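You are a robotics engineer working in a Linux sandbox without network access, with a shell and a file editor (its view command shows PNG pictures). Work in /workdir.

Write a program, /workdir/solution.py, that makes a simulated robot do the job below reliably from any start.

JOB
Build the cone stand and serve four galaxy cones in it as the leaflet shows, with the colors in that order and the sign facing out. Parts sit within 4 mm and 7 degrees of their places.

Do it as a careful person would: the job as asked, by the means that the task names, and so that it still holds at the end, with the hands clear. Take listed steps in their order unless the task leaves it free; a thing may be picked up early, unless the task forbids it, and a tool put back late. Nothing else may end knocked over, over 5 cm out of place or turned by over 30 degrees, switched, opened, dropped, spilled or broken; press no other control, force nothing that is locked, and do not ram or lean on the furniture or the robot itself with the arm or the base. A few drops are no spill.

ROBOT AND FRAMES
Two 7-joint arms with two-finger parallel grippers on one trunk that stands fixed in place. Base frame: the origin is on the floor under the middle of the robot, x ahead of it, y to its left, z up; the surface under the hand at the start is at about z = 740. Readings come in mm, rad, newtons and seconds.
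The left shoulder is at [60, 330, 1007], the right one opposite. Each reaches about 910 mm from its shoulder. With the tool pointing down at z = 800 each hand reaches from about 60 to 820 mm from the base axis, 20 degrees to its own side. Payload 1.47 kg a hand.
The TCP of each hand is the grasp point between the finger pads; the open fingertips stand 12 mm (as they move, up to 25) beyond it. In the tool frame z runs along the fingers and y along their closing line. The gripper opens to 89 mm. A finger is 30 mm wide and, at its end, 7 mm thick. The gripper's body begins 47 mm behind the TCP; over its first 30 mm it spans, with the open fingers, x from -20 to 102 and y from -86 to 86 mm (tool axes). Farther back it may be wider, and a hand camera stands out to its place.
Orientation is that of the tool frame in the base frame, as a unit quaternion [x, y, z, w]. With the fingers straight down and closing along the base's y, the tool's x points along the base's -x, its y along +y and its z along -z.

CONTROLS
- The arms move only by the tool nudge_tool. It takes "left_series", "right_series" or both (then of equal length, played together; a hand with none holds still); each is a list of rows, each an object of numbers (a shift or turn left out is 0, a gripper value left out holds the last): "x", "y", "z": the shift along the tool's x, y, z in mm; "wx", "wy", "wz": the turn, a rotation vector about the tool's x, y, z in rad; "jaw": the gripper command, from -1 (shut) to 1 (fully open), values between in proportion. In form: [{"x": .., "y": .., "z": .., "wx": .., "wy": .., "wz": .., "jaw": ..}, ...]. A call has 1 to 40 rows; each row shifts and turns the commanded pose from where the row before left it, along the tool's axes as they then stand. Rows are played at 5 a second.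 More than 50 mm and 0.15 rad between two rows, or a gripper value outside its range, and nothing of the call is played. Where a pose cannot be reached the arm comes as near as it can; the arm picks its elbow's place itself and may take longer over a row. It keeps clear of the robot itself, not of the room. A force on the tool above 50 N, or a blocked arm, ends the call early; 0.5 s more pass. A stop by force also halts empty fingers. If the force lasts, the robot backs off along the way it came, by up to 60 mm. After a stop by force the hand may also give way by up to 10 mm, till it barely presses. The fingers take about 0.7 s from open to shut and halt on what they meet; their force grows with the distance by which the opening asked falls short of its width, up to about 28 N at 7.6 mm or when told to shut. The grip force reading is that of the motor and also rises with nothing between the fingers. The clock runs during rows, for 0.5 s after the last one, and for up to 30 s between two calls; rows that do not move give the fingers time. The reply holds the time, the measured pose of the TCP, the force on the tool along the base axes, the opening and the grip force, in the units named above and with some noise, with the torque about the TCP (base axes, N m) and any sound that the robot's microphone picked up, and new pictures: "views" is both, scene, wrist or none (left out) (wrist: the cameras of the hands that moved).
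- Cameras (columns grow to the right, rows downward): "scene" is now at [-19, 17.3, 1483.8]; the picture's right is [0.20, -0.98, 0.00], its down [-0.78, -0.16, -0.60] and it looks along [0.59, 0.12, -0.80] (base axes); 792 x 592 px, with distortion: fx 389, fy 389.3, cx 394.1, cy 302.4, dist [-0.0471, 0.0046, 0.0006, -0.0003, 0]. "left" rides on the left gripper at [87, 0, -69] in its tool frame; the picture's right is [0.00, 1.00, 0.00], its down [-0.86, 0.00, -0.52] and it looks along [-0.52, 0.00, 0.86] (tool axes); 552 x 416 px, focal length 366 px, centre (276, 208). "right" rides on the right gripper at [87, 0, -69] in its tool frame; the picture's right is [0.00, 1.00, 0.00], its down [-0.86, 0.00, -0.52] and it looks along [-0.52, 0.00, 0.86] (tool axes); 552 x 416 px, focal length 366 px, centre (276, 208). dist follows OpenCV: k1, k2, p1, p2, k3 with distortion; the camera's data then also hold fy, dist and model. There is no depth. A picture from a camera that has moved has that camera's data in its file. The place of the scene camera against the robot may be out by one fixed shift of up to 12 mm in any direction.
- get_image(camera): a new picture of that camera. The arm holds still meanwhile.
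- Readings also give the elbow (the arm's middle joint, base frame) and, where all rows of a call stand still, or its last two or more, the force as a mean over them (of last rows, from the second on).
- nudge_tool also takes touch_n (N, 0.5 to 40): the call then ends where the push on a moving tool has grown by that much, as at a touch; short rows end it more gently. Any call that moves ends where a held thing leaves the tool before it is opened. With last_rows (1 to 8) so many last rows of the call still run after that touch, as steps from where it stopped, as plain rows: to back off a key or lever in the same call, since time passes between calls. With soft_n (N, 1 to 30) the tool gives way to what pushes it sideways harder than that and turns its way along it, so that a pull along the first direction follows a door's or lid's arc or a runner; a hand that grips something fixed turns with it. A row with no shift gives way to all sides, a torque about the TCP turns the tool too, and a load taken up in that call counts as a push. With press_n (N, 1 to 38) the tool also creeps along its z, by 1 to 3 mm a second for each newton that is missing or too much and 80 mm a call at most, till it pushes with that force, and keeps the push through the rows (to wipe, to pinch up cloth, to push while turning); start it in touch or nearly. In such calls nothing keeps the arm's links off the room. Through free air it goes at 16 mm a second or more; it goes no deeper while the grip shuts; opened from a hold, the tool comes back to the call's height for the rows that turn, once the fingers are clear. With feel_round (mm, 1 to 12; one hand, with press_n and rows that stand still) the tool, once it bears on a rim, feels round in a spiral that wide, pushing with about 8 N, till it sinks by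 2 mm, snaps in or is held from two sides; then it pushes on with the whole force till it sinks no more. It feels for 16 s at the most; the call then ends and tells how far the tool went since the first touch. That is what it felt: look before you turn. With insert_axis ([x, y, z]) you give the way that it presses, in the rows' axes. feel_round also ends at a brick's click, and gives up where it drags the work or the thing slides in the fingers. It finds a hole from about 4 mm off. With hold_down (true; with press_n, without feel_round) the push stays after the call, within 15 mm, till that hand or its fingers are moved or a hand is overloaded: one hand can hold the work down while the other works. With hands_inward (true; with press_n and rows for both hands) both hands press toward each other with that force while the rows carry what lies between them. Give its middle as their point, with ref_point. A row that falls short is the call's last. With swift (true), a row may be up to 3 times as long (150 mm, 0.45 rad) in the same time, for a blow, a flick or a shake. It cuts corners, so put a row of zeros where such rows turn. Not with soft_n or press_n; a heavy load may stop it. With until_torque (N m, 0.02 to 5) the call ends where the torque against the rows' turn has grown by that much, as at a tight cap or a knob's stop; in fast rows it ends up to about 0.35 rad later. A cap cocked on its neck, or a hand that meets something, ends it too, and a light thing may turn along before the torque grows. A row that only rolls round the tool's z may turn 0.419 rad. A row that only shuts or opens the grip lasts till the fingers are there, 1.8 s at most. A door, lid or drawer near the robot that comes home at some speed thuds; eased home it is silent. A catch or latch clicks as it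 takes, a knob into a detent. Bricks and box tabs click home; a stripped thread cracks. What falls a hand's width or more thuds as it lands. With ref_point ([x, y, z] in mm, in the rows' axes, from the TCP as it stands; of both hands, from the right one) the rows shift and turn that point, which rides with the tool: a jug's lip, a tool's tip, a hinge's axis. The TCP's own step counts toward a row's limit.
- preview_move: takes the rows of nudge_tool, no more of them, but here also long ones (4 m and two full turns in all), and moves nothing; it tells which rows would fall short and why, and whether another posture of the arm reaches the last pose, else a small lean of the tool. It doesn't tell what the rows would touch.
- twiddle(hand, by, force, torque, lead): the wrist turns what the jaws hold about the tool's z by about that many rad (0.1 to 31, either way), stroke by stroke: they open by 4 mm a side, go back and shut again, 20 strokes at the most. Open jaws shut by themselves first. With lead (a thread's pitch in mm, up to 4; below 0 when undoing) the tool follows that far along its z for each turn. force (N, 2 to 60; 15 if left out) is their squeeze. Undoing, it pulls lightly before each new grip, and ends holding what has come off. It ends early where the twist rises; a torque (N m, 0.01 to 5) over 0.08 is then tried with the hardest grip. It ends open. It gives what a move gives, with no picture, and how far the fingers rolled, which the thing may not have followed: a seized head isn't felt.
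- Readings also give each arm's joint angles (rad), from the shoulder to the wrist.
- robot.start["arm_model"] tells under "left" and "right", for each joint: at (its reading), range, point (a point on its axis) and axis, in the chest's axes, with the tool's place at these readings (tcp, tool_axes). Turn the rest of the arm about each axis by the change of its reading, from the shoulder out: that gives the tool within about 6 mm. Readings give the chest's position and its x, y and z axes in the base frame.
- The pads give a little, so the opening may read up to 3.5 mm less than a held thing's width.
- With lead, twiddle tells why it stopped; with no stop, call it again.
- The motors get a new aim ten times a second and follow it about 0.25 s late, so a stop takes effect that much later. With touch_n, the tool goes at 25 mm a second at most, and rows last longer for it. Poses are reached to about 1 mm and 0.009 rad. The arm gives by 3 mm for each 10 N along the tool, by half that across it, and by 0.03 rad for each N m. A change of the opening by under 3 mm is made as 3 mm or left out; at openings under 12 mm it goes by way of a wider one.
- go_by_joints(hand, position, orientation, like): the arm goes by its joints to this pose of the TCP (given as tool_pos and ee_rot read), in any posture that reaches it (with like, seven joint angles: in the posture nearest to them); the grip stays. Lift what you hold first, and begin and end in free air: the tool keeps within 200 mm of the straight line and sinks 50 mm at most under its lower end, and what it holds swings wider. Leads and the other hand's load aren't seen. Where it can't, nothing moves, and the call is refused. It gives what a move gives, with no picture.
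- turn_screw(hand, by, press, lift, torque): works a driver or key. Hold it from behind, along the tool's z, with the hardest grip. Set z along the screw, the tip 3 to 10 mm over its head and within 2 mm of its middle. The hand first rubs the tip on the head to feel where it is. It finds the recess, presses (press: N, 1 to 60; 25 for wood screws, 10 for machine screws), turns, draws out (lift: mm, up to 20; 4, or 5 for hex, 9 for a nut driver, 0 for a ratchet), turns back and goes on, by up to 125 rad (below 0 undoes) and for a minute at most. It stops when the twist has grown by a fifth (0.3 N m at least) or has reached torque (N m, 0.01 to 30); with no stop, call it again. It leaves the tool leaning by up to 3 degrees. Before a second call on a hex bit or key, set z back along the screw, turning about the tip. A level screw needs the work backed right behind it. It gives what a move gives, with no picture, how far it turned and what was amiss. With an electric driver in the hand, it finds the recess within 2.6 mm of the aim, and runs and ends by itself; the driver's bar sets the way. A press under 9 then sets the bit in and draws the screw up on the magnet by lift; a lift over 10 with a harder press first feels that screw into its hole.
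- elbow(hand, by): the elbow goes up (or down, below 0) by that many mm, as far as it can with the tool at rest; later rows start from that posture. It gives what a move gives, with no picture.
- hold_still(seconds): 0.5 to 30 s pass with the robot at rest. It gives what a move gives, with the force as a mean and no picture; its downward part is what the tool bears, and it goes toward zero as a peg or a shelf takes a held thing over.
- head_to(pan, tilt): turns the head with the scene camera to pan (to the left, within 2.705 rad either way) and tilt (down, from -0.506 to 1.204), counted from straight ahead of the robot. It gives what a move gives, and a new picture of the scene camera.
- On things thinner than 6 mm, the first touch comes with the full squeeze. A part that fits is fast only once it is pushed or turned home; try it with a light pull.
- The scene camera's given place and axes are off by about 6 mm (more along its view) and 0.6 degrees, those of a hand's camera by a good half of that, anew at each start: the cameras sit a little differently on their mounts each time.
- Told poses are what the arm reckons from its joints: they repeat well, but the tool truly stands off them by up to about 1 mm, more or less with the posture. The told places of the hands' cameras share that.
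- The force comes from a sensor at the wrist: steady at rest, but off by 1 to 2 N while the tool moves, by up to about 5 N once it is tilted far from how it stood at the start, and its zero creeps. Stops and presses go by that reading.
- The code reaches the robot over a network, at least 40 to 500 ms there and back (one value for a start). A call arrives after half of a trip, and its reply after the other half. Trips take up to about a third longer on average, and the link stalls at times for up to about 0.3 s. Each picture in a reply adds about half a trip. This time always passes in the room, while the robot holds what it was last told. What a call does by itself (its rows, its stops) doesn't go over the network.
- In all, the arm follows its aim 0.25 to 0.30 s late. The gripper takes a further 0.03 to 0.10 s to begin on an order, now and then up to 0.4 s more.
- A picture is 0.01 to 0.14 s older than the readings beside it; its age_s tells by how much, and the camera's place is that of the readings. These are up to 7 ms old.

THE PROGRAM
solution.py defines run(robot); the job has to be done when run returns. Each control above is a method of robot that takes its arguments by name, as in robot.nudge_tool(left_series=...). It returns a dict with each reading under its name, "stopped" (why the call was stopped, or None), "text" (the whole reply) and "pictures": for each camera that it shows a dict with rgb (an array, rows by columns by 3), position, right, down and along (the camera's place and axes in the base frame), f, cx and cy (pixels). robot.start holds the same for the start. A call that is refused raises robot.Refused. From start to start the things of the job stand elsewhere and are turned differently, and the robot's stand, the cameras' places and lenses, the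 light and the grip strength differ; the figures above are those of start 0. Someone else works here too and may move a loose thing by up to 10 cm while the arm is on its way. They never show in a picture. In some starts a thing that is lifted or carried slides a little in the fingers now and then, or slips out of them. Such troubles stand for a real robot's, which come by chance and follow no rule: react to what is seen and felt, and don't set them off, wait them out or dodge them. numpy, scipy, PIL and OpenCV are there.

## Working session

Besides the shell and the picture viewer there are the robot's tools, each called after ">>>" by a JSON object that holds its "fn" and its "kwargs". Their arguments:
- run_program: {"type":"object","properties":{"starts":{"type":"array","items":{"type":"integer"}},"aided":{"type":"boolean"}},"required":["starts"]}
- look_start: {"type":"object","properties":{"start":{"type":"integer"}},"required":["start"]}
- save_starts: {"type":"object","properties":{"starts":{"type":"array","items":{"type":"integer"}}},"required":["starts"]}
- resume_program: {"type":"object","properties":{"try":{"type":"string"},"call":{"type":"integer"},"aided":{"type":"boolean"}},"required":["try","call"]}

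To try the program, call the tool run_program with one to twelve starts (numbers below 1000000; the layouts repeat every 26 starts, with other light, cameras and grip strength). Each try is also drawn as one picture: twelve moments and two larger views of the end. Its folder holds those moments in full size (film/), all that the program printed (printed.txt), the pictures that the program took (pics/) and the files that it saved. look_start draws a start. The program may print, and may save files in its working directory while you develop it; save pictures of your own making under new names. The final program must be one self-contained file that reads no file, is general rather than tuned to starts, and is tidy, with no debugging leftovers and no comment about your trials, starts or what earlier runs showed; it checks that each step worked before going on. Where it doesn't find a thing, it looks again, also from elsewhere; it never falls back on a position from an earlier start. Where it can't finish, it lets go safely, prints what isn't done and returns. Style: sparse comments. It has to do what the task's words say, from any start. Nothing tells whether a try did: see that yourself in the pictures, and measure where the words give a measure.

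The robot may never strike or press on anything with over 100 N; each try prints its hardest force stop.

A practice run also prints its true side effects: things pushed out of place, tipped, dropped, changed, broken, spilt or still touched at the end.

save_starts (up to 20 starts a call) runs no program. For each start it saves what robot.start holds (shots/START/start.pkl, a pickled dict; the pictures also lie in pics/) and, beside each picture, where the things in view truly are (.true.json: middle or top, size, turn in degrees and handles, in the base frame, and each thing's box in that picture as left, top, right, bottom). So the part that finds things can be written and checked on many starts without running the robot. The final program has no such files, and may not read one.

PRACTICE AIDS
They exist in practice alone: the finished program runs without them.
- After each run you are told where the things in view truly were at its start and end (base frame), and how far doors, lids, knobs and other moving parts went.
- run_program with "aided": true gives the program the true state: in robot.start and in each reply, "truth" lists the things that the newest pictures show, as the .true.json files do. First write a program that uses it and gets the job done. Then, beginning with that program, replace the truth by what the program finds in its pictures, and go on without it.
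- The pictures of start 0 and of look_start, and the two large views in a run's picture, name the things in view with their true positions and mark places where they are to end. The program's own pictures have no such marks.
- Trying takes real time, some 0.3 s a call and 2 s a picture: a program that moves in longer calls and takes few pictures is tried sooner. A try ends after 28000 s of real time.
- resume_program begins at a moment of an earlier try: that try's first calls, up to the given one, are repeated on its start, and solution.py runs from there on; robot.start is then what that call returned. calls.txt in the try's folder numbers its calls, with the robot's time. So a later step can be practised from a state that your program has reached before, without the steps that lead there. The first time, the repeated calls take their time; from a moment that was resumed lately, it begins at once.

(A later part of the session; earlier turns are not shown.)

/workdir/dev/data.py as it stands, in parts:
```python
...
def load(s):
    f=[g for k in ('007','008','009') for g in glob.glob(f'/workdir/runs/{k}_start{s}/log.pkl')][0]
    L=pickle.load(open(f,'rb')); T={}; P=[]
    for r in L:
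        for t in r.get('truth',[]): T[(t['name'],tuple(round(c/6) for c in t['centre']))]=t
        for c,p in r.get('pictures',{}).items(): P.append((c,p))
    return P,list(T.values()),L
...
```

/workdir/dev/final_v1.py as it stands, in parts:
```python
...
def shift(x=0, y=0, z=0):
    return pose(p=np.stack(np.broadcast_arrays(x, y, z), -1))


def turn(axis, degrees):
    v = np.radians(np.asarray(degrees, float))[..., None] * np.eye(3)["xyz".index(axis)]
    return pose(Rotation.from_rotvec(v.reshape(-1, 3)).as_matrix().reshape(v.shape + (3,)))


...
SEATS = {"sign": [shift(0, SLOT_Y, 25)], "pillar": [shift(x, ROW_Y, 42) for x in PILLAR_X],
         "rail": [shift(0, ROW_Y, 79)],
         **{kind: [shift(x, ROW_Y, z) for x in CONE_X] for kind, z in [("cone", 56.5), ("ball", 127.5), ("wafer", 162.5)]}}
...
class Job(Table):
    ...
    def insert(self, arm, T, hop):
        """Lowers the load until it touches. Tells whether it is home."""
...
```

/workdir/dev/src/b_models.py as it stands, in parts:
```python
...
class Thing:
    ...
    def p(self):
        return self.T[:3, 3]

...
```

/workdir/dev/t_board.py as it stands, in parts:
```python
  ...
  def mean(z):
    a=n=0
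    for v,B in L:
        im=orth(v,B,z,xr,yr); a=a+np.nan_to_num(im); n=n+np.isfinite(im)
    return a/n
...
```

```bash
cd /workdir/runs/053_start402; ls; wc -l calls.txt; ls pics | wc -l; cat printed.txt; tail -n 190 calls.txt | cut -c1-220
```

```text
calls.txt
film
film.png
pics
printed.txt
solution.py
844 calls.txt
330
the cone is no longer where it was
the cone is no longer where it was
The stand is built and the four cones are served.
655 1142.4 s nudge_tool
656 1145.0 s nudge_tool
657 1146.2 s hold_still
658 1146.3 s get_image
659 1150.1 s nudge_tool
660 1151.2 s hold_still
661 1151.3 s get_image
662 1152.8 s nudge_tool
663 1153.8 s nudge_tool
664 1154.6 s nudge_tool
665 1155.7 s nudge_tool
666 1158.7 s nudge_tool
667 1160.2 s nudge_tool
668 1162.3 s nudge_tool
669 1163.4 s hold_still
670 1163.5 s get_image
671 1165.9 s nudge_tool
672 1167.0 s hold_still
673 1167.1 s get_image
674 1172.7 s nudge_tool
675 1174.4 s nudge_tool
676 1179.0 s nudge_tool
677 1180.1 s hold_still
678 1180.2 s get_image
679 1182.6 s nudge_tool
680 1183.4 s nudge_tool
681 1184.3 s nudge_tool
682 1185.4 s hold_still
683 1185.6 s get_image
684 1188.4 s nudge_tool
685 1189.2 s nudge_tool
686 1190.1 s nudge_tool
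687 1191.6 s nudge_tool
688 1193.1 s nudge_tool
689 1194.2 s hold_still
690 1194.3 s get_image
691 1196.5 s nudge_tool
692 1199.4 s nudge_tool
693 1200.5 s hold_still
694 1200.6 s get_image
695 1205.3 s nudge_tool
696 1206.4 s hold_still
697 1206.5 s get_image
698 1208.1 s nudge_tool
699 1209.2 s nudge_tool
700 1215.3 s nudge_tool
701 1216.8 s nudge_tool
702 1218.9 s nudge_tool
703 1220.0 s hold_still
704 1220.2 s get_image
705 1222.5 s nudge_tool
706 1223.7 s hold_still
707 1223.8 s get_image
708 1226.0 s nudge_tool
709 1231.0 s nudge_tool
710 1231.8 s nudge_tool
711 1232.8 s nudge_tool
712 1233.7 s nudge_tool
713 1235.0 s hold_still
714 1235.1 s get_image
715 1237.2 s nudge_tool
716 1238.1 s nudge_tool
717 1239.0 s nudge_tool
718 1240.1 s hold_still
719 1240.2 s get_image
720 1243.1 s nudge_tool
721 1244.0 s nudge_tool
722 1244.8 s nudge_tool
723 1246.3 s nudge_tool
724 1247.8 s nudge_tool
725 1248.9 s hold_still
726 1249.0 s get_image
727 1251.2 s nudge_tool
728 1253.9 s nudge_tool
729 1255.0 s hold_still
730 1255.1 s get_image
731 1259.6 s nudge_tool
732 1260.7 s hold_still
733 1260.8 s get_image
734 1262.7 s nudge_tool
735 1263.5 s nudge_tool
736 1264.5 s nudge_tool
737 1265.5 s nudge_tool
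738 1271.4 s nudge_tool
739 1272.9 s nudge_tool
740 1275.0 s nudge_tool
741 1276.1 s hold_still
742 1276.2 s get_image
743 1278.5 s nudge_tool
744 1279.7 s hold_still
745 1279.8 s get_image
746 1281.8 s nudge_tool
747 1287.3 s nudge_tool
748 1288.2 s nudge_tool
749 1289.1 s nudge_tool
750 1289.9 s nudge_tool
751 1291.0 s hold_still
752 1291.2 s get_image
753 1293.4 s nudge_tool
754 1294.2 s nudge_tool
755 1295.1 s nudge_tool
756 1296.2 s hold_still
757 1296.3 s get_image
758 1299.2 s nudge_tool
759 1300.0 s nudge_tool
760 1300.9 s nudge_tool
761 1302.4 s nudge_tool
762 1303.9 s nudge_tool
763 1305.0 s hold_still
764 1305.2 s get_image
765 1307.3 s nudge_tool
766 1310.0 s nudge_tool
767 1311.1 s hold_still
768 1311.2 s get_image
769 1316.0 s nudge_tool
770 1317.1 s nudge_tool
771 1317.9 s nudge_tool
772 1318.9 s nudge_tool
773 1320.0 s hold_still
774 1320.2 s get_image
775 1321.8 s nudge_tool
776 1322.7 s nudge_tool
777 1323.5 s nudge_tool
778 1324.6 s nudge_tool
779 1330.6 s nudge_tool
780 1332.1 s nudge_tool
781 1334.2 s nudge_tool
782 1335.3 s hold_still
783 1335.4 s get_image
784 1337.8 s nudge_tool
785 1338.9 s hold_still
786 1339.0 s get_image
787 1340.9 s nudge_tool
788 1344.9 s nudge_tool
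789 1345.7 s nudge_tool
790 1346.6 s nudge_tool
791 1347.5 s nudge_tool
792 1348.6 s hold_still
793 1348.8 s get_image
794 1351.0 s nudge_tool
795 1351.9 s nudge_tool
796 1352.8 s nudge_tool
797 1353.9 s hold_still
798 1354.0 s get_image
799 1356.8 s nudge_tool
800 1357.9 s nudge_tool
801 1358.8 s nudge_tool
802 1360.2 s nudge_tool
803 1361.7 s nudge_tool
804 1362.8 s hold_still
805 1363.0 s get_image
806 1365.1 s nudge_tool
807 1367.8 s nudge_tool
808 1368.9 s hold_still
809 1369.0 s get_image
810 1373.3 s nudge_tool
811 1374.4 s hold_still
812 1374.5 s get_image
813 1376.1 s nudge_tool
814 1377.0 s nudge_tool
815 1377.9 s nudge_tool
816 1378.7 s nudge_tool
817 1385.1 s nudge_tool
818 1386.6 s nudge_tool
819 1388.7 s nudge_tool
820 1389.8 s hold_still
821 1389.9 s get_image
822 1392.3 s nudge_tool
823 1393.7 s hold_still
824 1393.8 s get_image
825 1402.7 s nudge_tool
826 1403.7 s nudge_tool
827 1404.6 s nudge_tool
828 1405.5 s nudge_tool
829 1408.0 s nudge_tool
830 1412.3 s nudge_tool
831 1413.4 s hold_still
832 1413.5 s get_image
833 1416.3 s nudge_tool
834 1418.1 s elbow
835 1419.2 s hold_still
836 1419.3 s get_image
837 1420.8 s nudge_tool
838 1423.2 s nudge_tool
839 1424.3 s hold_still
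840 1424.4 s get_image
841 1426.7 s nudge_tool
842 1427.8 s hold_still
843 1427.9 s get_image
844 1435.8 s nudge_tool
```

View /workdir/runs/053_start402/film.png

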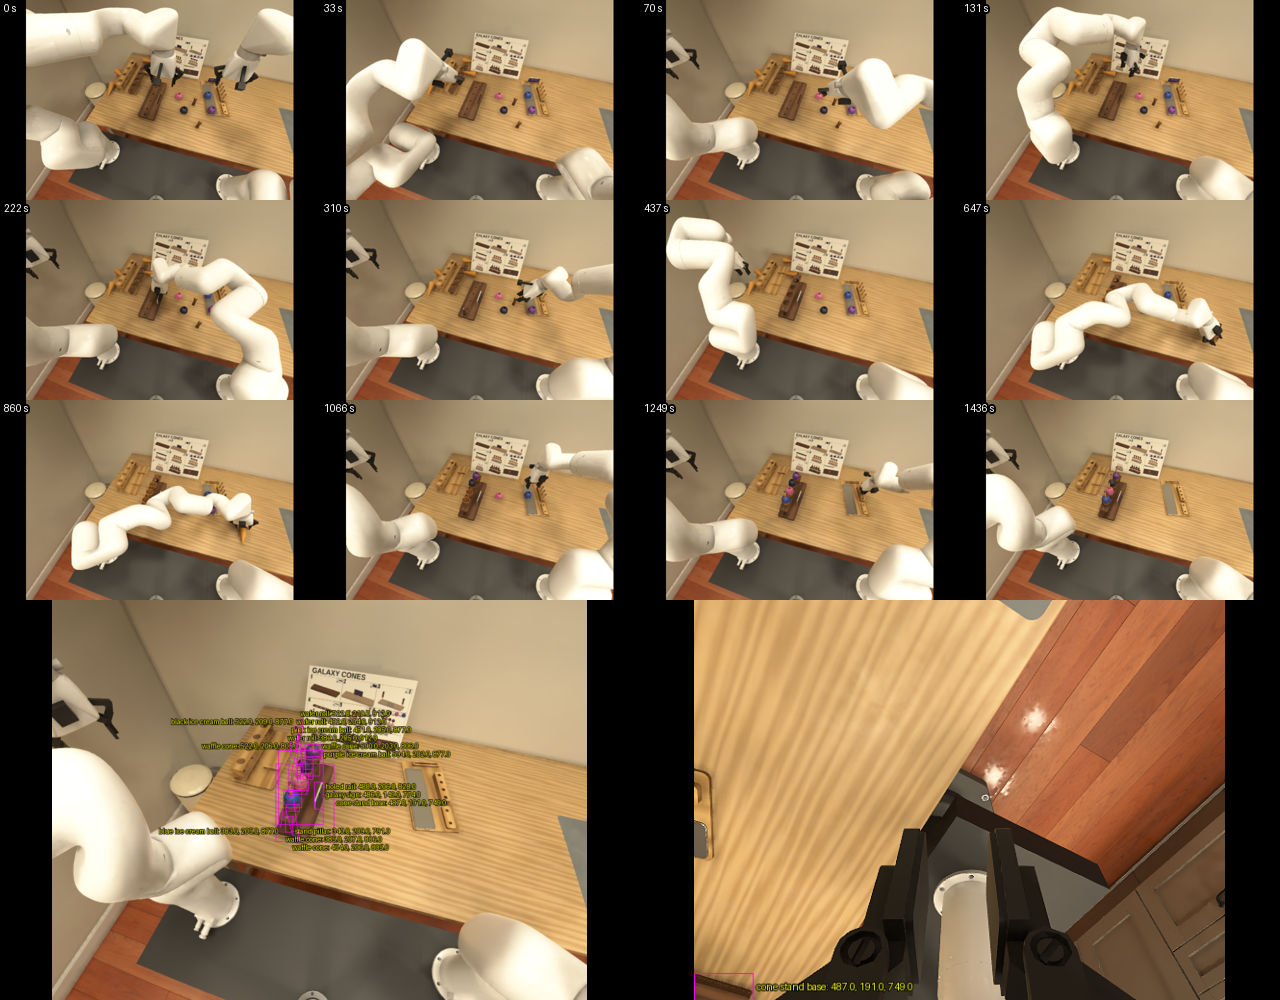

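```bash
cd /workdir/dev; cat src/e_arm.py | sed -n 95,275p; sed -n 1,20p src/f_grips.py; grep -il "broken" /workdir/runs/*/printed.txt | head
```

```text
    t = np.arange(1, count + 1)[:, None] / count
    return pose(A[:3, :3] @ Rotation.from_rotvec(d * t).as_matrix(), A[:3, 3] + (B - A)[:3, 3] * t)


# Ways into free air, the likeliest first: the level that hand and load rise to, and how far they go in and aside.
DETOURS = sorted(itertools.product((855, 900, 970, 1040, 1100, 0), (0, 70, 140), (0, -50, 50)),
                 key=lambda way: abs(way[0] - 855) / 60 + way[1] / 40 + abs(way[2]) / 12)


class Arm(Linkage):
    def __init__(self, robot, side, readings):
        super().__init__(robot.start, side)
        self.robot, self.side, self.readings = robot, side, readings
        self.mount, self.asked = np.eye(4), OPEN
        self.load = self.load_view = self.source = None

    def read(self, name):
        return np.array(self.readings[f"{self.side}_{name}"], float)

    @property
    def T(self):
        return pose(Rotation.from_quat(self.read("ee_rot")).as_matrix(), self.read("tool_pos"))

    @property
    def q(self):
        return self.read("joint angles")

    @property
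    def gap(self):
        return float(self.read("finger_gap"))

    @property
    def wound(self):
        """Whether the arm has turned over at the shoulder or the wrist."""
        return abs(self.q[2]) > 1.5 or (abs(self.q[4]) > 1.5 and self.q[5] < -0.1)

    def call(self, control, **arguments):
        """Runs a control and returns why it was stopped, if it was."""
        try:
            reply = getattr(self.robot, control)(**arguments)
        except self.robot.Refused as refusal:
            raise Trouble(f"{control} was refused: {refusal}")
        before = self.gap
        self.readings.update(reply)
        if self.load and self.gap < self.asked + 0.8:
            lost, self.load = self.load, None
            raise Trouble(f"the {lost} is no longer in the {self.side} hand")
        if self.load and self.gap < before - 1.5:
            self.call("hold_still", seconds=0.7)
        return reply["stopped"]

    def play(self, rows, **options):
        for i in range(0, len(rows), 40):
            stopped = self.call("nudge_tool", **{f"{self.side}_series": rows[i:i + 40]}, **options)
            if stopped:
                return stopped

    def follow(self, poses, **options):
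        steps = [untwist(inverse(a) @ b) for a, b in zip([self.T, *poses], poses)]
        return self.play([dict(zip(("x", "y", "z", "wx", "wy", "wz"), step.tolist())) for step in steps], **options)

    def slide(self, T, step=10.0, **options):
        return self.follow(between(self.T, T, step, min(step / 2, 7)), **options)

    def reach(self, T, step=10.0, rough=False, **options):
        """A straight move that ends within a fraction of a millimetre, unless it may be rough."""
        for _ in range(1 if rough else 3):
            if distance(self.T, T) < 0.35 and np.linalg.norm(untwist(inverse(self.T) @ T)[3:]) < 0.005:
                break
            stopped = self.slide(T, step, **options)
            if stopped and distance(self.T, T) < 2:
                break
            if stopped:
                raise Trouble(f"the {self.side} hand was stopped: {stopped}")
        if distance(self.T, T) > (8 if rough else 2.5):
            raise Trouble(f"the {self.side} hand fell short by {distance(self.T, T):.0f} mm")

    def touch_down(self, T, near):
        """Goes down to just below a pose, slowly from a height above it. Returns how far above it the hand stopped."""
        if not self.slide(moved(T, UP * near), 4, touch_n=4):
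            self.slide(moved(T, UP * -5), 1.3, touch_n=4)
        return self.T[2, 3] - T[2, 3]

    @property
    def carried(self):
        """The load at its place in the room."""
        return self.load.at(self.T @ self.load.T)

    def open_to(self, gap):
        self.asked = gap
        self.play([{"jaw": float(np.clip(2 * gap / OPEN - 1, -1, 1))}, {}, {}])

    def nip(self, width, pinch):
        """Closes on something fragile with a short stroke, to an opening that is less than its width by the pinch."""
        for _ in range(2):
            self.open_to(width + 1.8)
            self.open_to(width - pinch)
            if self.gap - self.asked > 0.4 * pinch:
                break
            width = self.gap + 0.5

    def look(self):
        self.call("hold_still", seconds=0.5)
        return View(self.robot.get_image(camera=self.side)["pictures"][self.side], self.mount, self.side, self.gap)

    def path_room(self, q, things):
        """The room round the hand, the arm and the load at each of these postures."""
        T = self.forward(q)[0]
        room = np.minimum(hand_room(T, self.gap, things), self.room(q, things) + 10)
        if self.load:
            room = np.minimum(room, clearance(carry(T @ self.load.T, self.load.model.shell), things).min(1))
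        return room

    def exits(self, q):
        """Postures along straight ways from a posture into free air: upward, and as far inward as the reach needs."""
        T, tried = self.forward(q)[0][0], []
        points = np.vstack([hand_skin(self.gap)] + ([carry(self.load.T, self.load.model.shell)] if self.load else []))
        low, inward = carry(T, points)[:, 2].min(), unit((self.shoulder - T[:3, 3]) * [1, 1, 0])
        for level, pull, aside in DETOURS:
            highs = moved(T, UP * max(0, level - low) + np.cross(UP, inward) * aside
                          + np.outer(np.arange(pull, pull + 200, 10), inward))
            high = highs[np.argmax(self.spare(highs) > min(self.spare(T), 15) - 1)]
            if all(distance(high, other) > 15 for other in tried):
                tried.append(high)
                yield np.vstack([q, self.solve(between(T, high), q)[0]])

    def route(self, start, goal, things, margin):
        """Postures along a clear way up, across and down from one posture to another, or None."""
        ends = np.array([start, goal])
        T, rooms = self.forward(ends)[0], self.path_room(ends, things)

        def clear(path):
            needed = (rooms[:, None] + distance(self.forward(path)[0], T[:, None]) / 10).min(0) - 2
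            return (self.path_room(path, things) >= np.minimum(needed, margin)).all()

        exits, found = [filter(clear, self.exits(q)) for q in ends], ([], [])
        for end in (0, 1) * 14:
            for way in itertools.islice(exits[end], 1):
                found[end].append(way)
                for up, down in itertools.product(*[[way] if i == end else found[i] for i in (0, 1)]):
                    across = np.linspace(up[-1], down[-1], 2 + int(np.abs(down[-1] - up[-1]) @ [30, 30, 24, 24, 12, 12, 6]))
                    if clear(across):
                        return np.vstack([up, across[1:], down[-2::-1]])
        return None

    def travel(self, choices, things):
        """Takes the hand to the first of some poses to which there is a clear way, slowly if that way is narrow."""
        start = self.solve(self.T)[0][0] if self.wound else self.q
        for (margin, step), T in itertools.product([(14, 36), (6, 12)], np.reshape(choices, (-1, 4, 4))):
            goal, reached = self.solve(T)
            path = self.route(start, goal[0], things, margin) if reached[0] else None
            if path is not None:
                break
        else:
            raise NoWay(f"there is no clear way for the {self.side} hand")
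        poses = self.forward(path)[0]
        poses, rows = [*(poses @ inverse(poses[0]) @ self.T)[1:-1], T], [self.T]
        for here, after in zip(poses, [*poses[1:], None]):
            if after is None or len(between(rows[-1], after, step, 7.5)) > 1:
                rows.extend(between(rows[-1], here, step, 7.5))
        stopped = self.follow(rows[1:])
        if stopped:
            raise Trouble(f"the {self.side} hand was stopped: {stopped}")
        sag = self.balls(goal)[0][0, -1, 2] - self.balls(self.q)[0][0, -1, 2]
        if sag > 25:
            self.call("elbow", hand=self.side, by=float(sag))
        if distance(self.T, T) > 3:
            self.reach(T)

    def unwind(self, T, things):
        """Goes as near to a high pose as a wound arm can, and from there into the usual posture."""
        with contextlib.suppress(Trouble):
            self.travel(T, things)
        if distance(self.T, T) < 150:
            with contextlib.suppress(Trouble):
                self.swing(T)

    def swing(self, T):
        """Goes by the joints to a pose high above the table, in the usual posture."""
        self.call("go_by_joints", hand=self.side, position=T[:3, 3].tolist(), like=self.solve(T)[0][0].tolist(),
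                  orientation=Rotation.from_matrix(T[:3, :3]).as_quat().tolist())
# ---------------------------------------------------------------- grips

LEAST_PLAY, HOVER = 6.0, 24.0
LOOKS = (100.0, 45.0)
# By how much the fingers pinch the things that the full squeeze would break.
PINCH = {"cone": 4.2, "wafer": 2.5}
# How far a part goes into its seat.
DEPTH = {"sign": 10, "pillar": 9, "rail": 9, "cone": 86, "ball": 9, "wafer": 26}


def pinches(contacts, pitches, depths, best_pitch, offsets=(0,), sides=(np.eye(4),), skews=(0,)):
    """Poses of the fingertips in a thing's frame, with their costs. The fingers come down its z axis, pitched about
    their closing line, and pass a contact (x, z, cost) by a depth."""
    slants = [(turn("x", skew) @ turn("y", -pitch) @ turn("x", 180), abs(pitch - best_pitch) / 30 + abs(skew) / 11)
              for skew in skews for pitch in pitches]
    return [(side @ shift(x, 0, z) @ slant @ shift(offset, 0, depth),
             cost + extra + (depths[0] - depth) / 5 + abs(offset) / 8) for side, (x, z, cost), (slant, extra), depth, offset
            in itertools.product(sides, contacts, slants, depths, offsets)]
```

```bash
cd /workdir; grep -n '"wafer"' dev/src/f_grips.py dev/src/b_models.py | head; grep -n "^OPEN" -r dev/src; cat > solution.py <<'EOF'
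import numpy as np
def run(robot):
    s = robot.start
    for k in s:
        if k.startswith("right_") or k.startswith("left_f"):
            print(k, s[k])
EOF
```

```text
dev/src/f_grips.py:6:PINCH = {"cone": 4.2, "wafer": 2.5}
dev/src/f_grips.py:8:DEPTH = {"sign": 10, "pillar": 9, "rail": 9, "cone": 86, "ball": 9, "wafer": 26}
dev/src/f_grips.py:66:    "wafer": Grips("wafer", 18, 5, pinches([(0, 25, 0)], range(-60, 91, 15), (20, 15, 10, 3.5), 0),
dev/src/f_grips.py:91:    tilts = {"cone": [(78.3, 0), (62, 15), (45, 30)], "pillar": [(0, 0), (90, 0)], "wafer": [(90, 0), (0, 15)],
dev/src/f_grips.py:268:    if target.kind in ("pillar", "wafer"):
dev/src/b_models.py:41:TWO_ENDED = ("pillar", "wafer", "rail")
dev/src/b_models.py:66:    "wafer": Model("any", [Lathe((-37.5, 5.5), (37.5, 5.5))], [(ring(5.5, 37.5, 24), UP, "cap")]),
dev/src/b_models.py:136:OPEN = 88.9
```

>>> {"fn": "resume_program", "kwargs": {"try": "053_start402", "call": 760}}

```text
start 402: the program ran to its end; ended at 1301 s after 0 calls; force stops 0; side effects: cone wafer2 broken; picture: runs/054_start402/film.png
truly, at the start (base frame, mm): cone stand base middle [487.0, 191.0, 749.0], turned -1.0 degrees; galaxy sign middle [779.0, -228.0, 772.0], turned -78.0 degrees; stand pillar middle [348.0, -139.0, 782.0], turned 129.0 degrees; stand pillar middle [515.0, -97.0, 782.0], turned 16.0 degrees; holed rail middle [651.0, 371.0, 764.0], turned 0.0 degrees; waffle cone middle [720.0, 301.0, 770.0], turned 4.0 degrees; blue ice cream ball middle [616.0, -189.0, 771.0], turned 66.0 degrees; wafer roll middle [609.0, -297.0, 783.0], turned -78.0 degrees; waffle cone middle [890.0, 359.0, 756.0], turned -171.0 degrees; pink ice cream ball middle [554.0, 18.0, 762.0], turned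 -82.0 degrees; wafer roll middle [644.0, -290.0, 783.0], turned -78.0 degrees; waffle cone middle [477.0, 541.0, 754.0], turned 98.0 degrees; black ice cream ball middle [444.0, -38.0, 762.0], turned -43.0 degrees; wafer roll middle [679.0, -283.0, 783.0], turned -78.0 degrees; waffle cone middle [646.0, 535.0, 761.0], turned 149.0 degrees; purple ice cream ball middle [492.0, -223.0, 771.0], turned -115.0 degrees
truly, at the end (base frame, mm): cone stand base middle [487.0, 191.0, 749.0], turned -1.0 degrees; galaxy sign middle [486.0, 149.0, 774.0], turned -1.0 degrees; stand pillar middle [340.0, 209.0, 791.0], turned 158.0 degrees; stand pillar middle [635.0, 203.0, 791.0], turned -15.0 degrees; holed rail middle [488.0, 206.0, 828.0], turned -1.0 degrees; waffle cone middle [522.0, 205.0, 806.0], turned 104.0 degrees; blue ice cream ball middle [382.0, 205.0, 877.0], turned 101.0 degrees; wafer roll middle [381.0, 205.0, 912.0], turned -21.0 degrees; waffle cone middle [590.0, 203.0, 806.0], turned 104.0 degrees; pink ice cream ball middle [451.0, 204.0, 877.0], turned -24.0 degrees; wafer roll middle [451.0, 204.0, 912.0], turned -41.0 degrees; waffle cone middle [385.0, 207.0, 806.0], turned -13.0 degrees; black ice cream ball middle [523.0, 208.0, 877.0], turned -73.0 degrees; wafer roll middle [680.0, -282.0, 783.0], turned -78.0 degrees; waffle cone middle [454.0, 206.0, 805.0], turned 9.0 degrees; purple ice cream ball middle [594.0, 202.0, 877.0], turned -40.0 degrees
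left_force [0.2, 0.1, 0.6]
left_finger_gap 62.6
right_tool_pos [678.7, -282.7, 811.9]
right_ee_rot [0.975, 0.183, 0.121, -0.023]
right_force [0.8, 0.1, 0.9]
right_torque [-0.03, 0.14, 0.01]
right_finger_gap 29.0
right_grip_force 0.0
right_joint angles [-0.003, 0.55, 0.072, 1.834, 0.08, 0.525, -0.384]
right_elbow [258.0, -327.1, 1229.3]
```

```bash
cd /workdir; cp dev/final_v1.py solution.py; ls runs/053_start402/pics | tail -60 | grep png | tr '\n' ' '
```

```text
744_right.png 748_right.png 751_right.png 758_right.png 761_right.png 768_right.png 773_right.png 781_right.png 785_right.png 788_right.png 797_right.png 800_right.png 807_right.png 812_right.png 819_right.png 823_right.png 830_right.png 839_right.png 842_right.png 849_right.png 854_right.png 861_right.png 865_right.png 868_right.png 878_right.png 881_right.png 889_left.png 893_left.png 897_left.png 900_left.png 
```

```bash
cd /workdir/runs/053_start402; cmp /workdir/solution.py /workdir/dev/final_v1.py; python3 - <<'EOF'
import glob,json,numpy as np,cv2,os
P=np.array([[609,-297,800],[644,-290,800],[679,-283,800],[714,-276,800.]])
out=[]
for f in sorted(glob.glob('pics/*.png')):
    j=json.load(open(f[:-4]+'.json'))
    if 'scene' in f: continue
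    c=np.array(j['position']); R=np.array([j['right'],j['down'],j['along']])
    q=(P.mean(0)-c)@R.T
    if q[2]>0 and np.linalg.norm(q)<330:
        u=q[:2]/q[2]*j['f']+[j['cx'],j['cy']]
        if -50<u[0]<600 and -50<u[1]<470: out.append(f)
print([os.path.basename(f) for f in out])
allf=sorted(glob.glob('pics/*.png'))
sel=out[:8]+[f for f in allf if 700<int(os.path.basename(f)[:3])<812][:16]
ims=[]
for f in sel[:24]:
    im=cv2.resize(cv2.imread(f),(368,277)); cv2.putText(im,os.path.basename(f),(5,20),0,0.6,(0,255,0),2); ims.append(im)
while len(ims)%5: ims.append(ims[0]*0)
cv2.imwrite('/tmp/a.png',np.vstack([np.hstack(ims[i:i+5]) for i in range(0,len(ims),5)]))
EOF
head -c 600 $(ls /workdir/shots/*/pics/*.true.json | head -1); grep -o '"[a-z_]*": "[^"]*wafer[^"]*"' $(ls /workdir/shots/*/pics/*scene.true.json | head -1) | head
```

```text
['099_right.png', '107_right.png', '658_right.png', '663_right.png', '673_right.png', '731_right.png', '737_right.png', '744_right.png', '748_right.png', '768_right.png', '773_right.png', '781_right.png', '785_right.png', '807_right.png', '812_right.png', '819_right.png', '823_right.png', '849_right.png', '854_right.png', '861_right.png', '865_right.png']
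{"time_s": 0.0, "things": [{"name": "cone stand base", "centre": [510.0, 30.0, 749.0], "size": [340.0, 116.0, 18.0], "yaw": 19.0, "tilt": 0, "foot_top_z": [740.0, 758.0], "box": [88, 0, 343, 302]}, {"name": "galaxy sign", "centre": [797.0, -215.0, 772.0], "size": [90.0, 6.0, 52.0], "yaw": -90.0, "tilt": 0, "foot_top_z": [746.0, 798.0]}, {"name": "stand pillar", "centre": [591.0, -194.0, 791.0], "size": [22.0, 22.0, 84.0], "yaw": 63.0, "tilt": 0, "foot_top_z": [749.0, 833.0], "box": [0, 226, 36, 277]}, {"name": "stand pillar", "centre": [399.0, -235.0, 782.0], "size": [22.0, 22.0, 84.0], "yaw":"name": "wafer roll"
"name": "wafer roll"
"name": "wafer roll"
```

View /tmp/a.png

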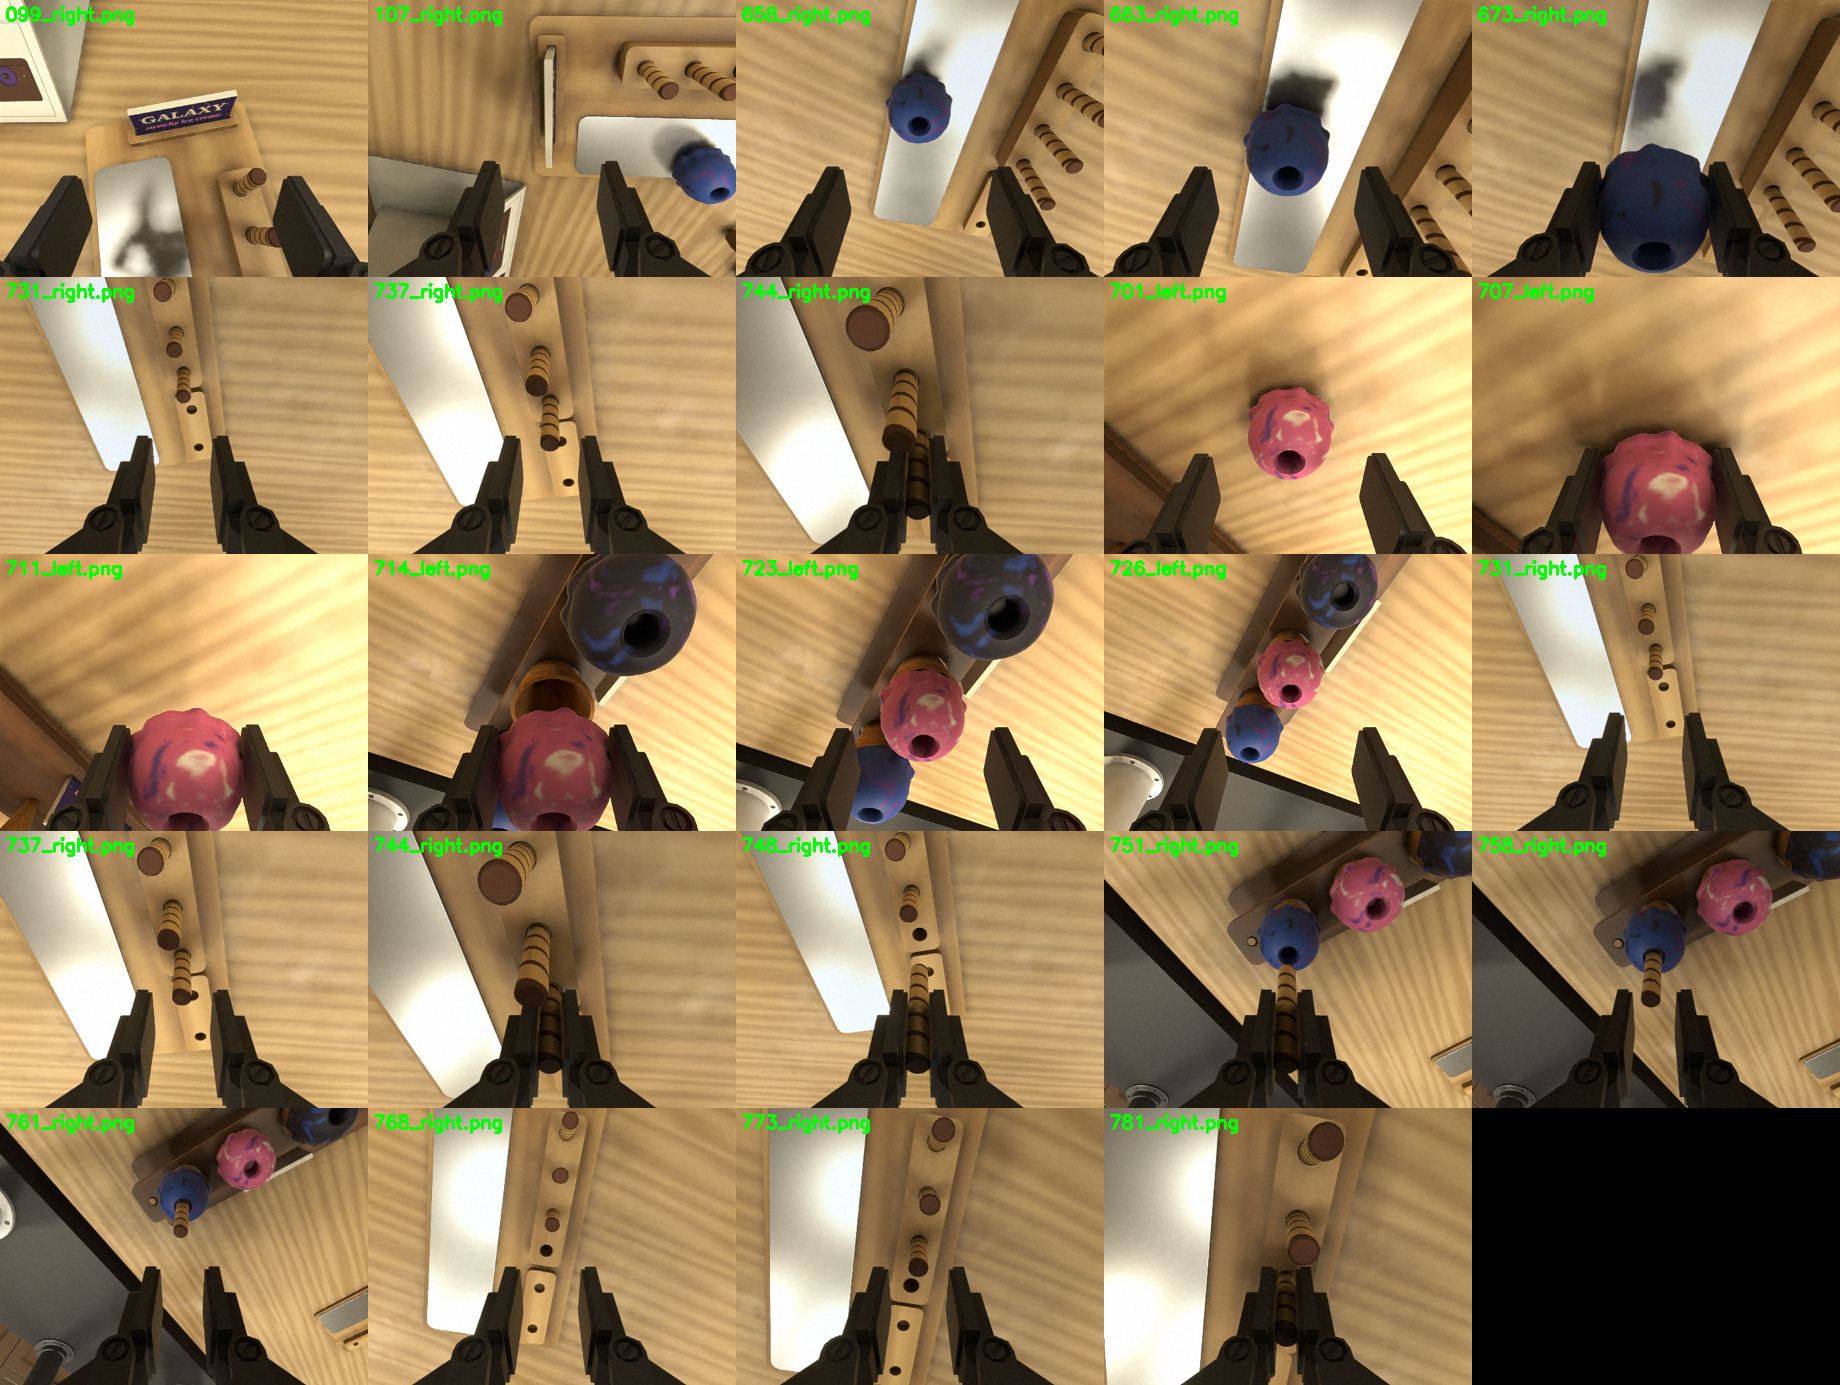

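>>> {"fn": "run_program", "kwargs": {"starts": [405,406,407,408,409]}}

```text
start 405: the simulator could not run this start; take another

start 406: the program ran to its end; ended at 1185 s after 778 calls; force stops 0; side effects: none; picture: runs/055_start406/film.png
truly, at the start (base frame, mm): cone stand base middle [433.0, 201.0, 749.0], turned 77.0 degrees; galaxy sign middle [797.0, -115.0, 772.0], turned -90.0 degrees; stand pillar middle [735.0, 148.0, 782.0], turned -76.0 degrees; stand pillar middle [445.0, -15.0, 782.0], turned -56.0 degrees; holed rail middle [651.0, 471.0, 764.0], turned 0.0 degrees; waffle cone middle [662.0, 381.0, 754.0], turned 34.0 degrees; blue ice cream ball middle [719.0, -58.0, 771.0], turned 103.0 degrees; wafer roll middle [616.0, -148.0, 783.0], turned -90.0 degrees; waffle cone middle [354.0, 437.0, 754.0], turned 95.0 degrees; pink ice cream ball middle [362.0, -122.0, 762.0], turned 125.0 degrees; wafer roll middle [652.0, -148.0, 783.0], turned -90.0 degrees; waffle cone middle [358.0, 575.0, 754.0], turned 39.0 degrees; black ice cream ball middle [892.0, -83.0, 762.0], turned -132.0 degrees; wafer roll middle [688.0, -148.0, 783.0], turned -90.0 degrees; waffle cone middle [687.0, 650.0, 754.0], turned -116.0 degrees; purple ice cream ball middle [616.0, 216.0, 762.0], turned -76.0 degrees
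truly, at the end (base frame, mm): cone stand base middle [433.0, 201.0, 749.0], turned 77.0 degrees; galaxy sign middle [475.0, 192.0, 774.0], turned 77.0 degrees; stand pillar middle [452.0, 348.0, 791.0], turned -8.0 degrees; stand pillar middle [387.0, 60.0, 791.0], turned -48.0 degrees; holed rail middle [420.0, 204.0, 828.0], turned -102.0 degrees; waffle cone middle [427.0, 237.0, 805.0], turned 9.0 degrees; blue ice cream ball middle [399.0, 106.0, 877.0], turned 111.0 degrees; wafer roll middle [400.0, 106.0, 912.0], turned -62.0 degrees; waffle cone middle [398.0, 104.0, 805.0], turned -17.0 degrees; pink ice cream ball middle [410.0, 167.0, 877.0], turned 72.0 degrees; wafer roll middle [411.0, 167.0, 912.0], turned -47.0 degrees; waffle cone middle [411.0, 170.0, 806.0], turned -177.0 degrees; black ice cream ball middle [425.0, 236.0, 877.0], turned -35.0 degrees; wafer roll middle [426.0, 236.0, 912.0], turned -38.0 degrees; waffle cone middle [441.0, 303.0, 805.0], turned -5.0 degrees; purple ice cream ball middle [442.0, 307.0, 877.0], turned -94.0 degrees
the black ball didn't stay where it was put
The stand is built and the four cones are served.

start 407: the program ran to its end; ended at 1839 s after 1176 calls; force stops 0; side effects: none; picture: runs/055_start407/film.png
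truly, at the start (base frame, mm): cone stand base middle [591.0, 206.0, 749.0], turned -86.0 degrees; galaxy sign middle [835.0, -116.0, 772.0], turned -87.0 degrees; stand pillar middle [464.0, 154.0, 782.0], turned -39.0 degrees; stand pillar middle [488.0, -23.0, 751.0], turned -108.0 degrees; holed rail middle [651.0, 471.0, 764.0], turned 0.0 degrees; waffle cone middle [605.0, 634.0, 754.0], turned 91.0 degrees; blue ice cream ball middle [613.0, -22.0, 767.0], turned 107.0 degrees; wafer roll middle [656.0, -158.0, 783.0], turned -87.0 degrees; waffle cone middle [345.0, 349.0, 754.0], turned 17.0 degrees; pink ice cream ball middle [427.0, -208.0, 762.0], turned -59.0 degrees; wafer roll middle [692.0, -156.0, 783.0], turned -87.0 degrees; waffle cone middle [875.0, 642.0, 754.0], turned 36.0 degrees; black ice cream ball middle [461.0, -69.0, 762.0], turned 147.0 degrees; wafer roll middle [728.0, -155.0, 783.0], turned -87.0 degrees; waffle cone middle [889.0, 482.0, 754.0], turned -57.0 degrees; purple ice cream ball middle [461.0, 64.0, 762.0], turned -149.0 degrees
truly, at the end (base frame, mm): cone stand base middle [592.0, 206.0, 749.0], turned -86.0 degrees; galaxy sign middle [550.0, 202.0, 774.0], turned -86.0 degrees; stand pillar middle [596.0, 354.0, 791.0], turned -15.0 degrees; stand pillar middle [615.0, 59.0, 791.0], turned 64.0 degrees; holed rail middle [606.0, 207.0, 828.0], turned -86.0 degrees; waffle cone middle [604.0, 242.0, 805.0], turned -169.0 degrees; blue ice cream ball middle [601.0, 309.0, 877.0], turned -9.0 degrees; wafer roll middle [602.0, 310.0, 912.0], turned 75.0 degrees; waffle cone middle [600.0, 309.0, 805.0], turned 153.0 degrees; pink ice cream ball middle [606.0, 243.0, 877.0], turned -175.0 degrees; wafer roll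 middle [605.0, 243.0, 912.0], turned -120.0 degrees; waffle cone middle [613.0, 106.0, 805.0], turned -141.0 degrees; black ice cream ball middle [610.0, 176.0, 877.0], turned 147.0 degrees; wafer roll middle [611.0, 178.0, 912.0], turned -45.0 degrees; waffle cone middle [609.0, 173.0, 806.0], turned 131.0 degrees; purple ice cream ball middle [615.0, 108.0, 877.0], turned -146.0 degrees
the pillar is no longer in the right hand
the sign lies otherwise than it seemed
the sign is no longer in the left hand
the cone has to be taken another way
the cone is no longer in the left hand
the wafer didn't stay where it was put
The stand is built and the four cones are served.

start 408: the program ran to its end; ended at 1319 s after 852 calls; force stops 0; side effects: none; picture: runs/055_start408/film.png
truly, at the start (base frame, mm): cone stand base middle [472.0, 106.0, 749.0], turned -14.0 degrees; galaxy sign middle [847.0, -215.0, 772.0], turned -90.0 degrees; stand pillar middle [515.0, -39.0, 782.0], turned -133.0 degrees; stand pillar middle [746.0, -171.0, 791.0], turned 104.0 degrees; holed rail middle [701.0, 371.0, 764.0], turned 0.0 degrees; waffle cone middle [466.0, 433.0, 754.0], turned -179.0 degrees; blue ice cream ball middle [544.0, -296.0, 766.0], turned -8.0 degrees; wafer roll middle [666.0, -248.0, 783.0], turned -90.0 degrees; waffle cone middle [917.0, 455.0, 754.0], turned 4.0 degrees; pink ice cream ball middle [689.0, -64.0, 762.0], turned -54.0 degrees; wafer roll middle [702.0, -248.0, 783.0], turned -90.0 degrees; waffle cone middle [840.0, 541.0, 754.0], turned -79.0 degrees; black ice cream ball middle [746.0, -311.0, 762.0], turned -94.0 degrees; wafer roll middle [738.0, -248.0, 783.0], turned -90.0 degrees; waffle cone middle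 [812.0, 470.0, 803.0], turned -90.0 degrees; purple ice cream ball middle [359.0, -97.0, 762.0], turned 4.0 degrees
truly, at the end (base frame, mm): cone stand base middle [472.0, 106.0, 749.0], turned -14.0 degrees; galaxy sign middle [462.0, 66.0, 774.0], turned -14.0 degrees; stand pillar middle [332.0, 156.0, 791.0], turned -97.0 degrees; stand pillar middle [619.0, 84.0, 791.0], turned 130.0 degrees; holed rail middle [475.0, 119.0, 828.0], turned -14.0 degrees; waffle cone middle [376.0, 145.0, 806.0], turned -41.0 degrees; blue ice cream ball middle [375.0, 147.0, 877.0], turned 129.0 degrees; wafer roll middle [374.0, 147.0, 912.0], turned -39.0 degrees; waffle cone middle [573.0, 94.0, 806.0], turned -59.0 degrees; pink ice cream ball middle [443.0, 129.0, 877.0], turned -109.0 degrees; wafer roll middle [443.0, 129.0, 912.0], turned -49.0 degrees; waffle cone middle [509.0, 112.0, 805.0], turned 61.0 degrees; black ice cream ball middle [511.0, 113.0, 877.0], turned 169.0 degrees; wafer roll middle [510.0, 113.0, 912.0], turned -49.0 degrees; waffle cone middle [443.0, 128.0, 805.0], turned 70.0 degrees; purple ice cream ball middle [570.0, 93.0, 877.0], turned 110.0 degrees
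the cone has to be taken another way
the cone is no longer in the left hand
The stand is built and the four cones are served.

start 409: the program ran to its end; ended at 1299 s after 824 calls; force stops 0; side effects: none; picture: runs/055_start409/film.png
truly, at the start (base frame, mm): cone stand base middle [497.0, 248.0, 749.0], turned 173.0 degrees; galaxy sign middle [766.0, -228.0, 772.0], turned -99.0 degrees; stand pillar middle [498.0, 13.0, 782.0], turned 25.0 degrees; stand pillar middle [513.0, 69.0, 782.0], turned 21.0 degrees; holed rail middle [701.0, 421.0, 764.0], turned 0.0 degrees; waffle cone middle [623.0, 568.0, 763.0], turned 135.0 degrees; blue ice cream ball middle [624.0, 85.0, 762.0], turned 110.0 degrees; wafer roll middle [582.0, -234.0, 783.0], turned -99.0 degrees; waffle cone middle [764.0, 235.0, 754.0], turned -124.0 degrees; pink ice cream ball middle [684.0, -28.0, 762.0], turned -179.0 degrees; wafer roll middle [617.0, -239.0, 783.0], turned -99.0 degrees; waffle cone middle [429.0, 525.0, 754.0], turned 23.0 degrees; black ice cream ball middle [718.0, 122.0, 762.0], turned -1.0 degrees; wafer roll middle [653.0, -245.0, 783.0], turned -99.0 degrees; waffle cone middle [759.0, 574.0, 754.0], turned 97.0 degrees; purple ice cream ball middle [459.0, -259.0, 767.0], turned 139.0 degrees
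truly, at the end (base frame, mm): cone stand base middle [497.0, 248.0, 749.0], turned 173.0 degrees; galaxy sign middle [501.0, 290.0, 774.0], turned 173.0 degrees; stand pillar middle [349.0, 252.0, 791.0], turned 48.0 degrees; stand pillar middle [642.0, 217.0, 791.0], turned 43.0 degrees; holed rail middle [496.0, 234.0, 828.0], turned -7.0 degrees; waffle cone middle [530.0, 230.0, 805.0], turned -164.0 degrees; blue ice cream ball middle [602.0, 224.0, 877.0], turned 158.0 degrees; wafer roll middle [604.0, 224.0, 912.0], turned -126.0 degrees; waffle cone middle [462.0, 239.0, 805.0], turned 110.0 degrees; pink ice cream ball middle [532.0, 229.0, 877.0], turned 124.0 degrees; wafer roll middle [533.0, 229.0, 912.0], turned -26.0 degrees; waffle cone middle [597.0, 222.0, 806.0], turned 8.0 degrees; black ice cream ball middle [460.0, 240.0, 877.0], turned -14.0 degrees; wafer roll middle [461.0, 242.0, 912.0], turned -27.0 degrees; waffle cone middle [395.0, 247.0, 805.0], turned 117.0 degrees; purple ice cream ball middle [397.0, 249.0, 877.0], turned -14.0 degrees
The stand is built and the four cones are served.
```

```bash
cd /workdir; cmp solution.py dev/final_v1.py && cmp solution.py runs/055_start409/solution.py && echo same; grep -n "^SLOT_Y\|^CONE_X\|ROW_Y =\|PILLAR_X" dev/src/b_models.py | head -4; python3 - <<'EOF'
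import numpy as np, sys
sys.path.insert(0,'/workdir')
import solution as S
D={400:((433,38,-174),(429,80),(435,25),[(536,34),(469,28),(401,22),(333,15)],[(536,33),(472,27),(398,24),(330,16)],[(535,34),(474,26),(398,24),(330,17)]),
401:((659,193,-80),(617,186),(673,196),[(656,296),(667,229),(679,161),(690,95)],[(658,296),(665,232),(679,160),(689,92)],[(660,296),(664,234),(680,158)]),
402:((487,191,-1),(486,149),(488,206),[(385,207),(454,206),(522,206),(590,203)],[(383,205),(451,205),(522,209),(594,202)],[(382,205),(452,204),(522,210)]),
403:((443,75,93),(485,78),(430,74),[(434,-28),(431,41),(428,107),(425,176)],[(433,-31),(429,41),(430,105),(427,176)],[(433,-31),(428,41),(431,105)]),
404:((631,100,-88),(589,99),(645,100),[(641,201),(644,134),(646,65),(650,-2)],[(641,199),(644,131),(645,63),(652,-6)],[(642,199),(644,131),(644,64)]),
406:((433,201,77),(475,192),(420,204),[(398,104),(411,170),(427,237),(441,303)],[(399,106),(410,167),(425,236),(442,307)],[(400,106),(411,167),(426,236)]),
407:((592,206,-86),(550,202),(606,207),[(600,309),(604,242),(609,173),(613,106)],[(601,309),(606,243),(610,176),(615,108)],[(602,310),(605,243),(611,178)]),
408:((472,106,-14),(462,66),(475,119),[(376,145),(443,128),(509,112),(573,94)],[(375,147),(443,129),(511,113),(570,93)],[(374,147),(443,129),(510,113)]),
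409:((497,248,173),(501,290),(496,234),[(597,222),(530,230),(462,239),(395,247)],[(602,224),(532,229),(460,240),(397,249)],[(604,224),(533,229),(461,242)])}
for s,(b,sign,rail,c,ba,w) in D.items():
    B=S.shift(b[0],b[1],749)@S.turn('z',b[2])
    off=lambda k,P:np.array([np.linalg.norm((B@T)[:2,3]-p) for T,p in zip(S.SEATS[k],P)])
    rel=lambda A,Bb:max(np.hypot(*np.subtract(a,q)) for a,q in zip(A,Bb))
    print(s,'sign %.1f rail %.1f cone %.1f ball %.1f wafer %.1f'%(off('sign',[sign]).max(),off('rail',[rail]).max(),off('cone',c).max(),off('ball',ba).max(),off('wafer',w).max()),'| wafer-ball %.1f ball-cone %.1f'%(rel(w,ba),rel(ba,c)))
EOF
python3 - <<'EOF'
import cv2,numpy as np,glob
ims=[]
for d in sorted(glob.glob('/workdir/runs/05[35]_start*')):
    f=sorted(glob.glob(d+'/pics/*_left.png')+glob.glob(d+'/pics/*_right.png'),key=lambda p:int(p.split('/')[-1].split('_')[0]))
    if not f: continue
    im=cv2.imread(f[-2]); cv2.putText(im,d[-3:],(5,25),0,0.8,(0,255,0),2); ims.append(im)
while len(ims)%3: ims.append(ims[0]*0)
cv2.imwrite('/tmp/a.png',np.vstack([np.hstack(ims[i:i+3]) for i in range(0,len(ims),3)]))
EOF
rm -rf /workdir/__pycache__
```

```text
same
36:PILLAR_X, CONE_X, ROW_Y, SLOT_Y = (-148, 148), (-102, -34, 34, 102), 14, -42
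50:                  [(ring(5.5, 9, 24, x, ROW_Y), UP, "dark") for x in PILLAR_X + CONE_X]
54:                  [(ring(5.6, 4, 24, x), UP, "any") for x in PILLAR_X]
400 sign 0.5 rail 1.1 cone 1.6 ball 4.4 wafer 6.0 | wafer-ball 2.2 ball-cone 3.6
401 sign 0.7 rail 0.6 cone 1.0 ball 3.6 wafer 5.8 | wafer-ball 2.2 ball-cone 3.6
402 sign 0.3 rail 1.3 cone 1.8 ball 4.9 wafer 5.6 | wafer-ball 1.4 ball-cone 4.1
403 sign 0.8 rail 1.0 cone 1.4 ball 4.2 wafer 5.0 | wafer-ball 1.0 ball-cone 3.2
404 sign 0.5 rail 0.5 cone 1.5 ball 5.7 wafer 3.5 | wafer-ball 1.4 ball-cone 4.5
406 sign 1.2 rail 0.7 cone 1.8 ball 4.4 wafer 4.1 | wafer-ball 1.0 ball-cone 4.1
407 sign 1.1 rail 0.0 cone 1.2 ball 3.4 wafer 5.6 | wafer-ball 2.2 ball-cone 3.2
408 sign 0.8 rail 0.7 cone 1.6 ball 4.8 wafer 3.7 | wafer-ball 1.0 ball-cone 3.2
409 sign 1.2 rail 0.7 cone 1.1 ball 5.9 wafer 7.8 | wafer-ball 2.2 ball-cone 5.4
```

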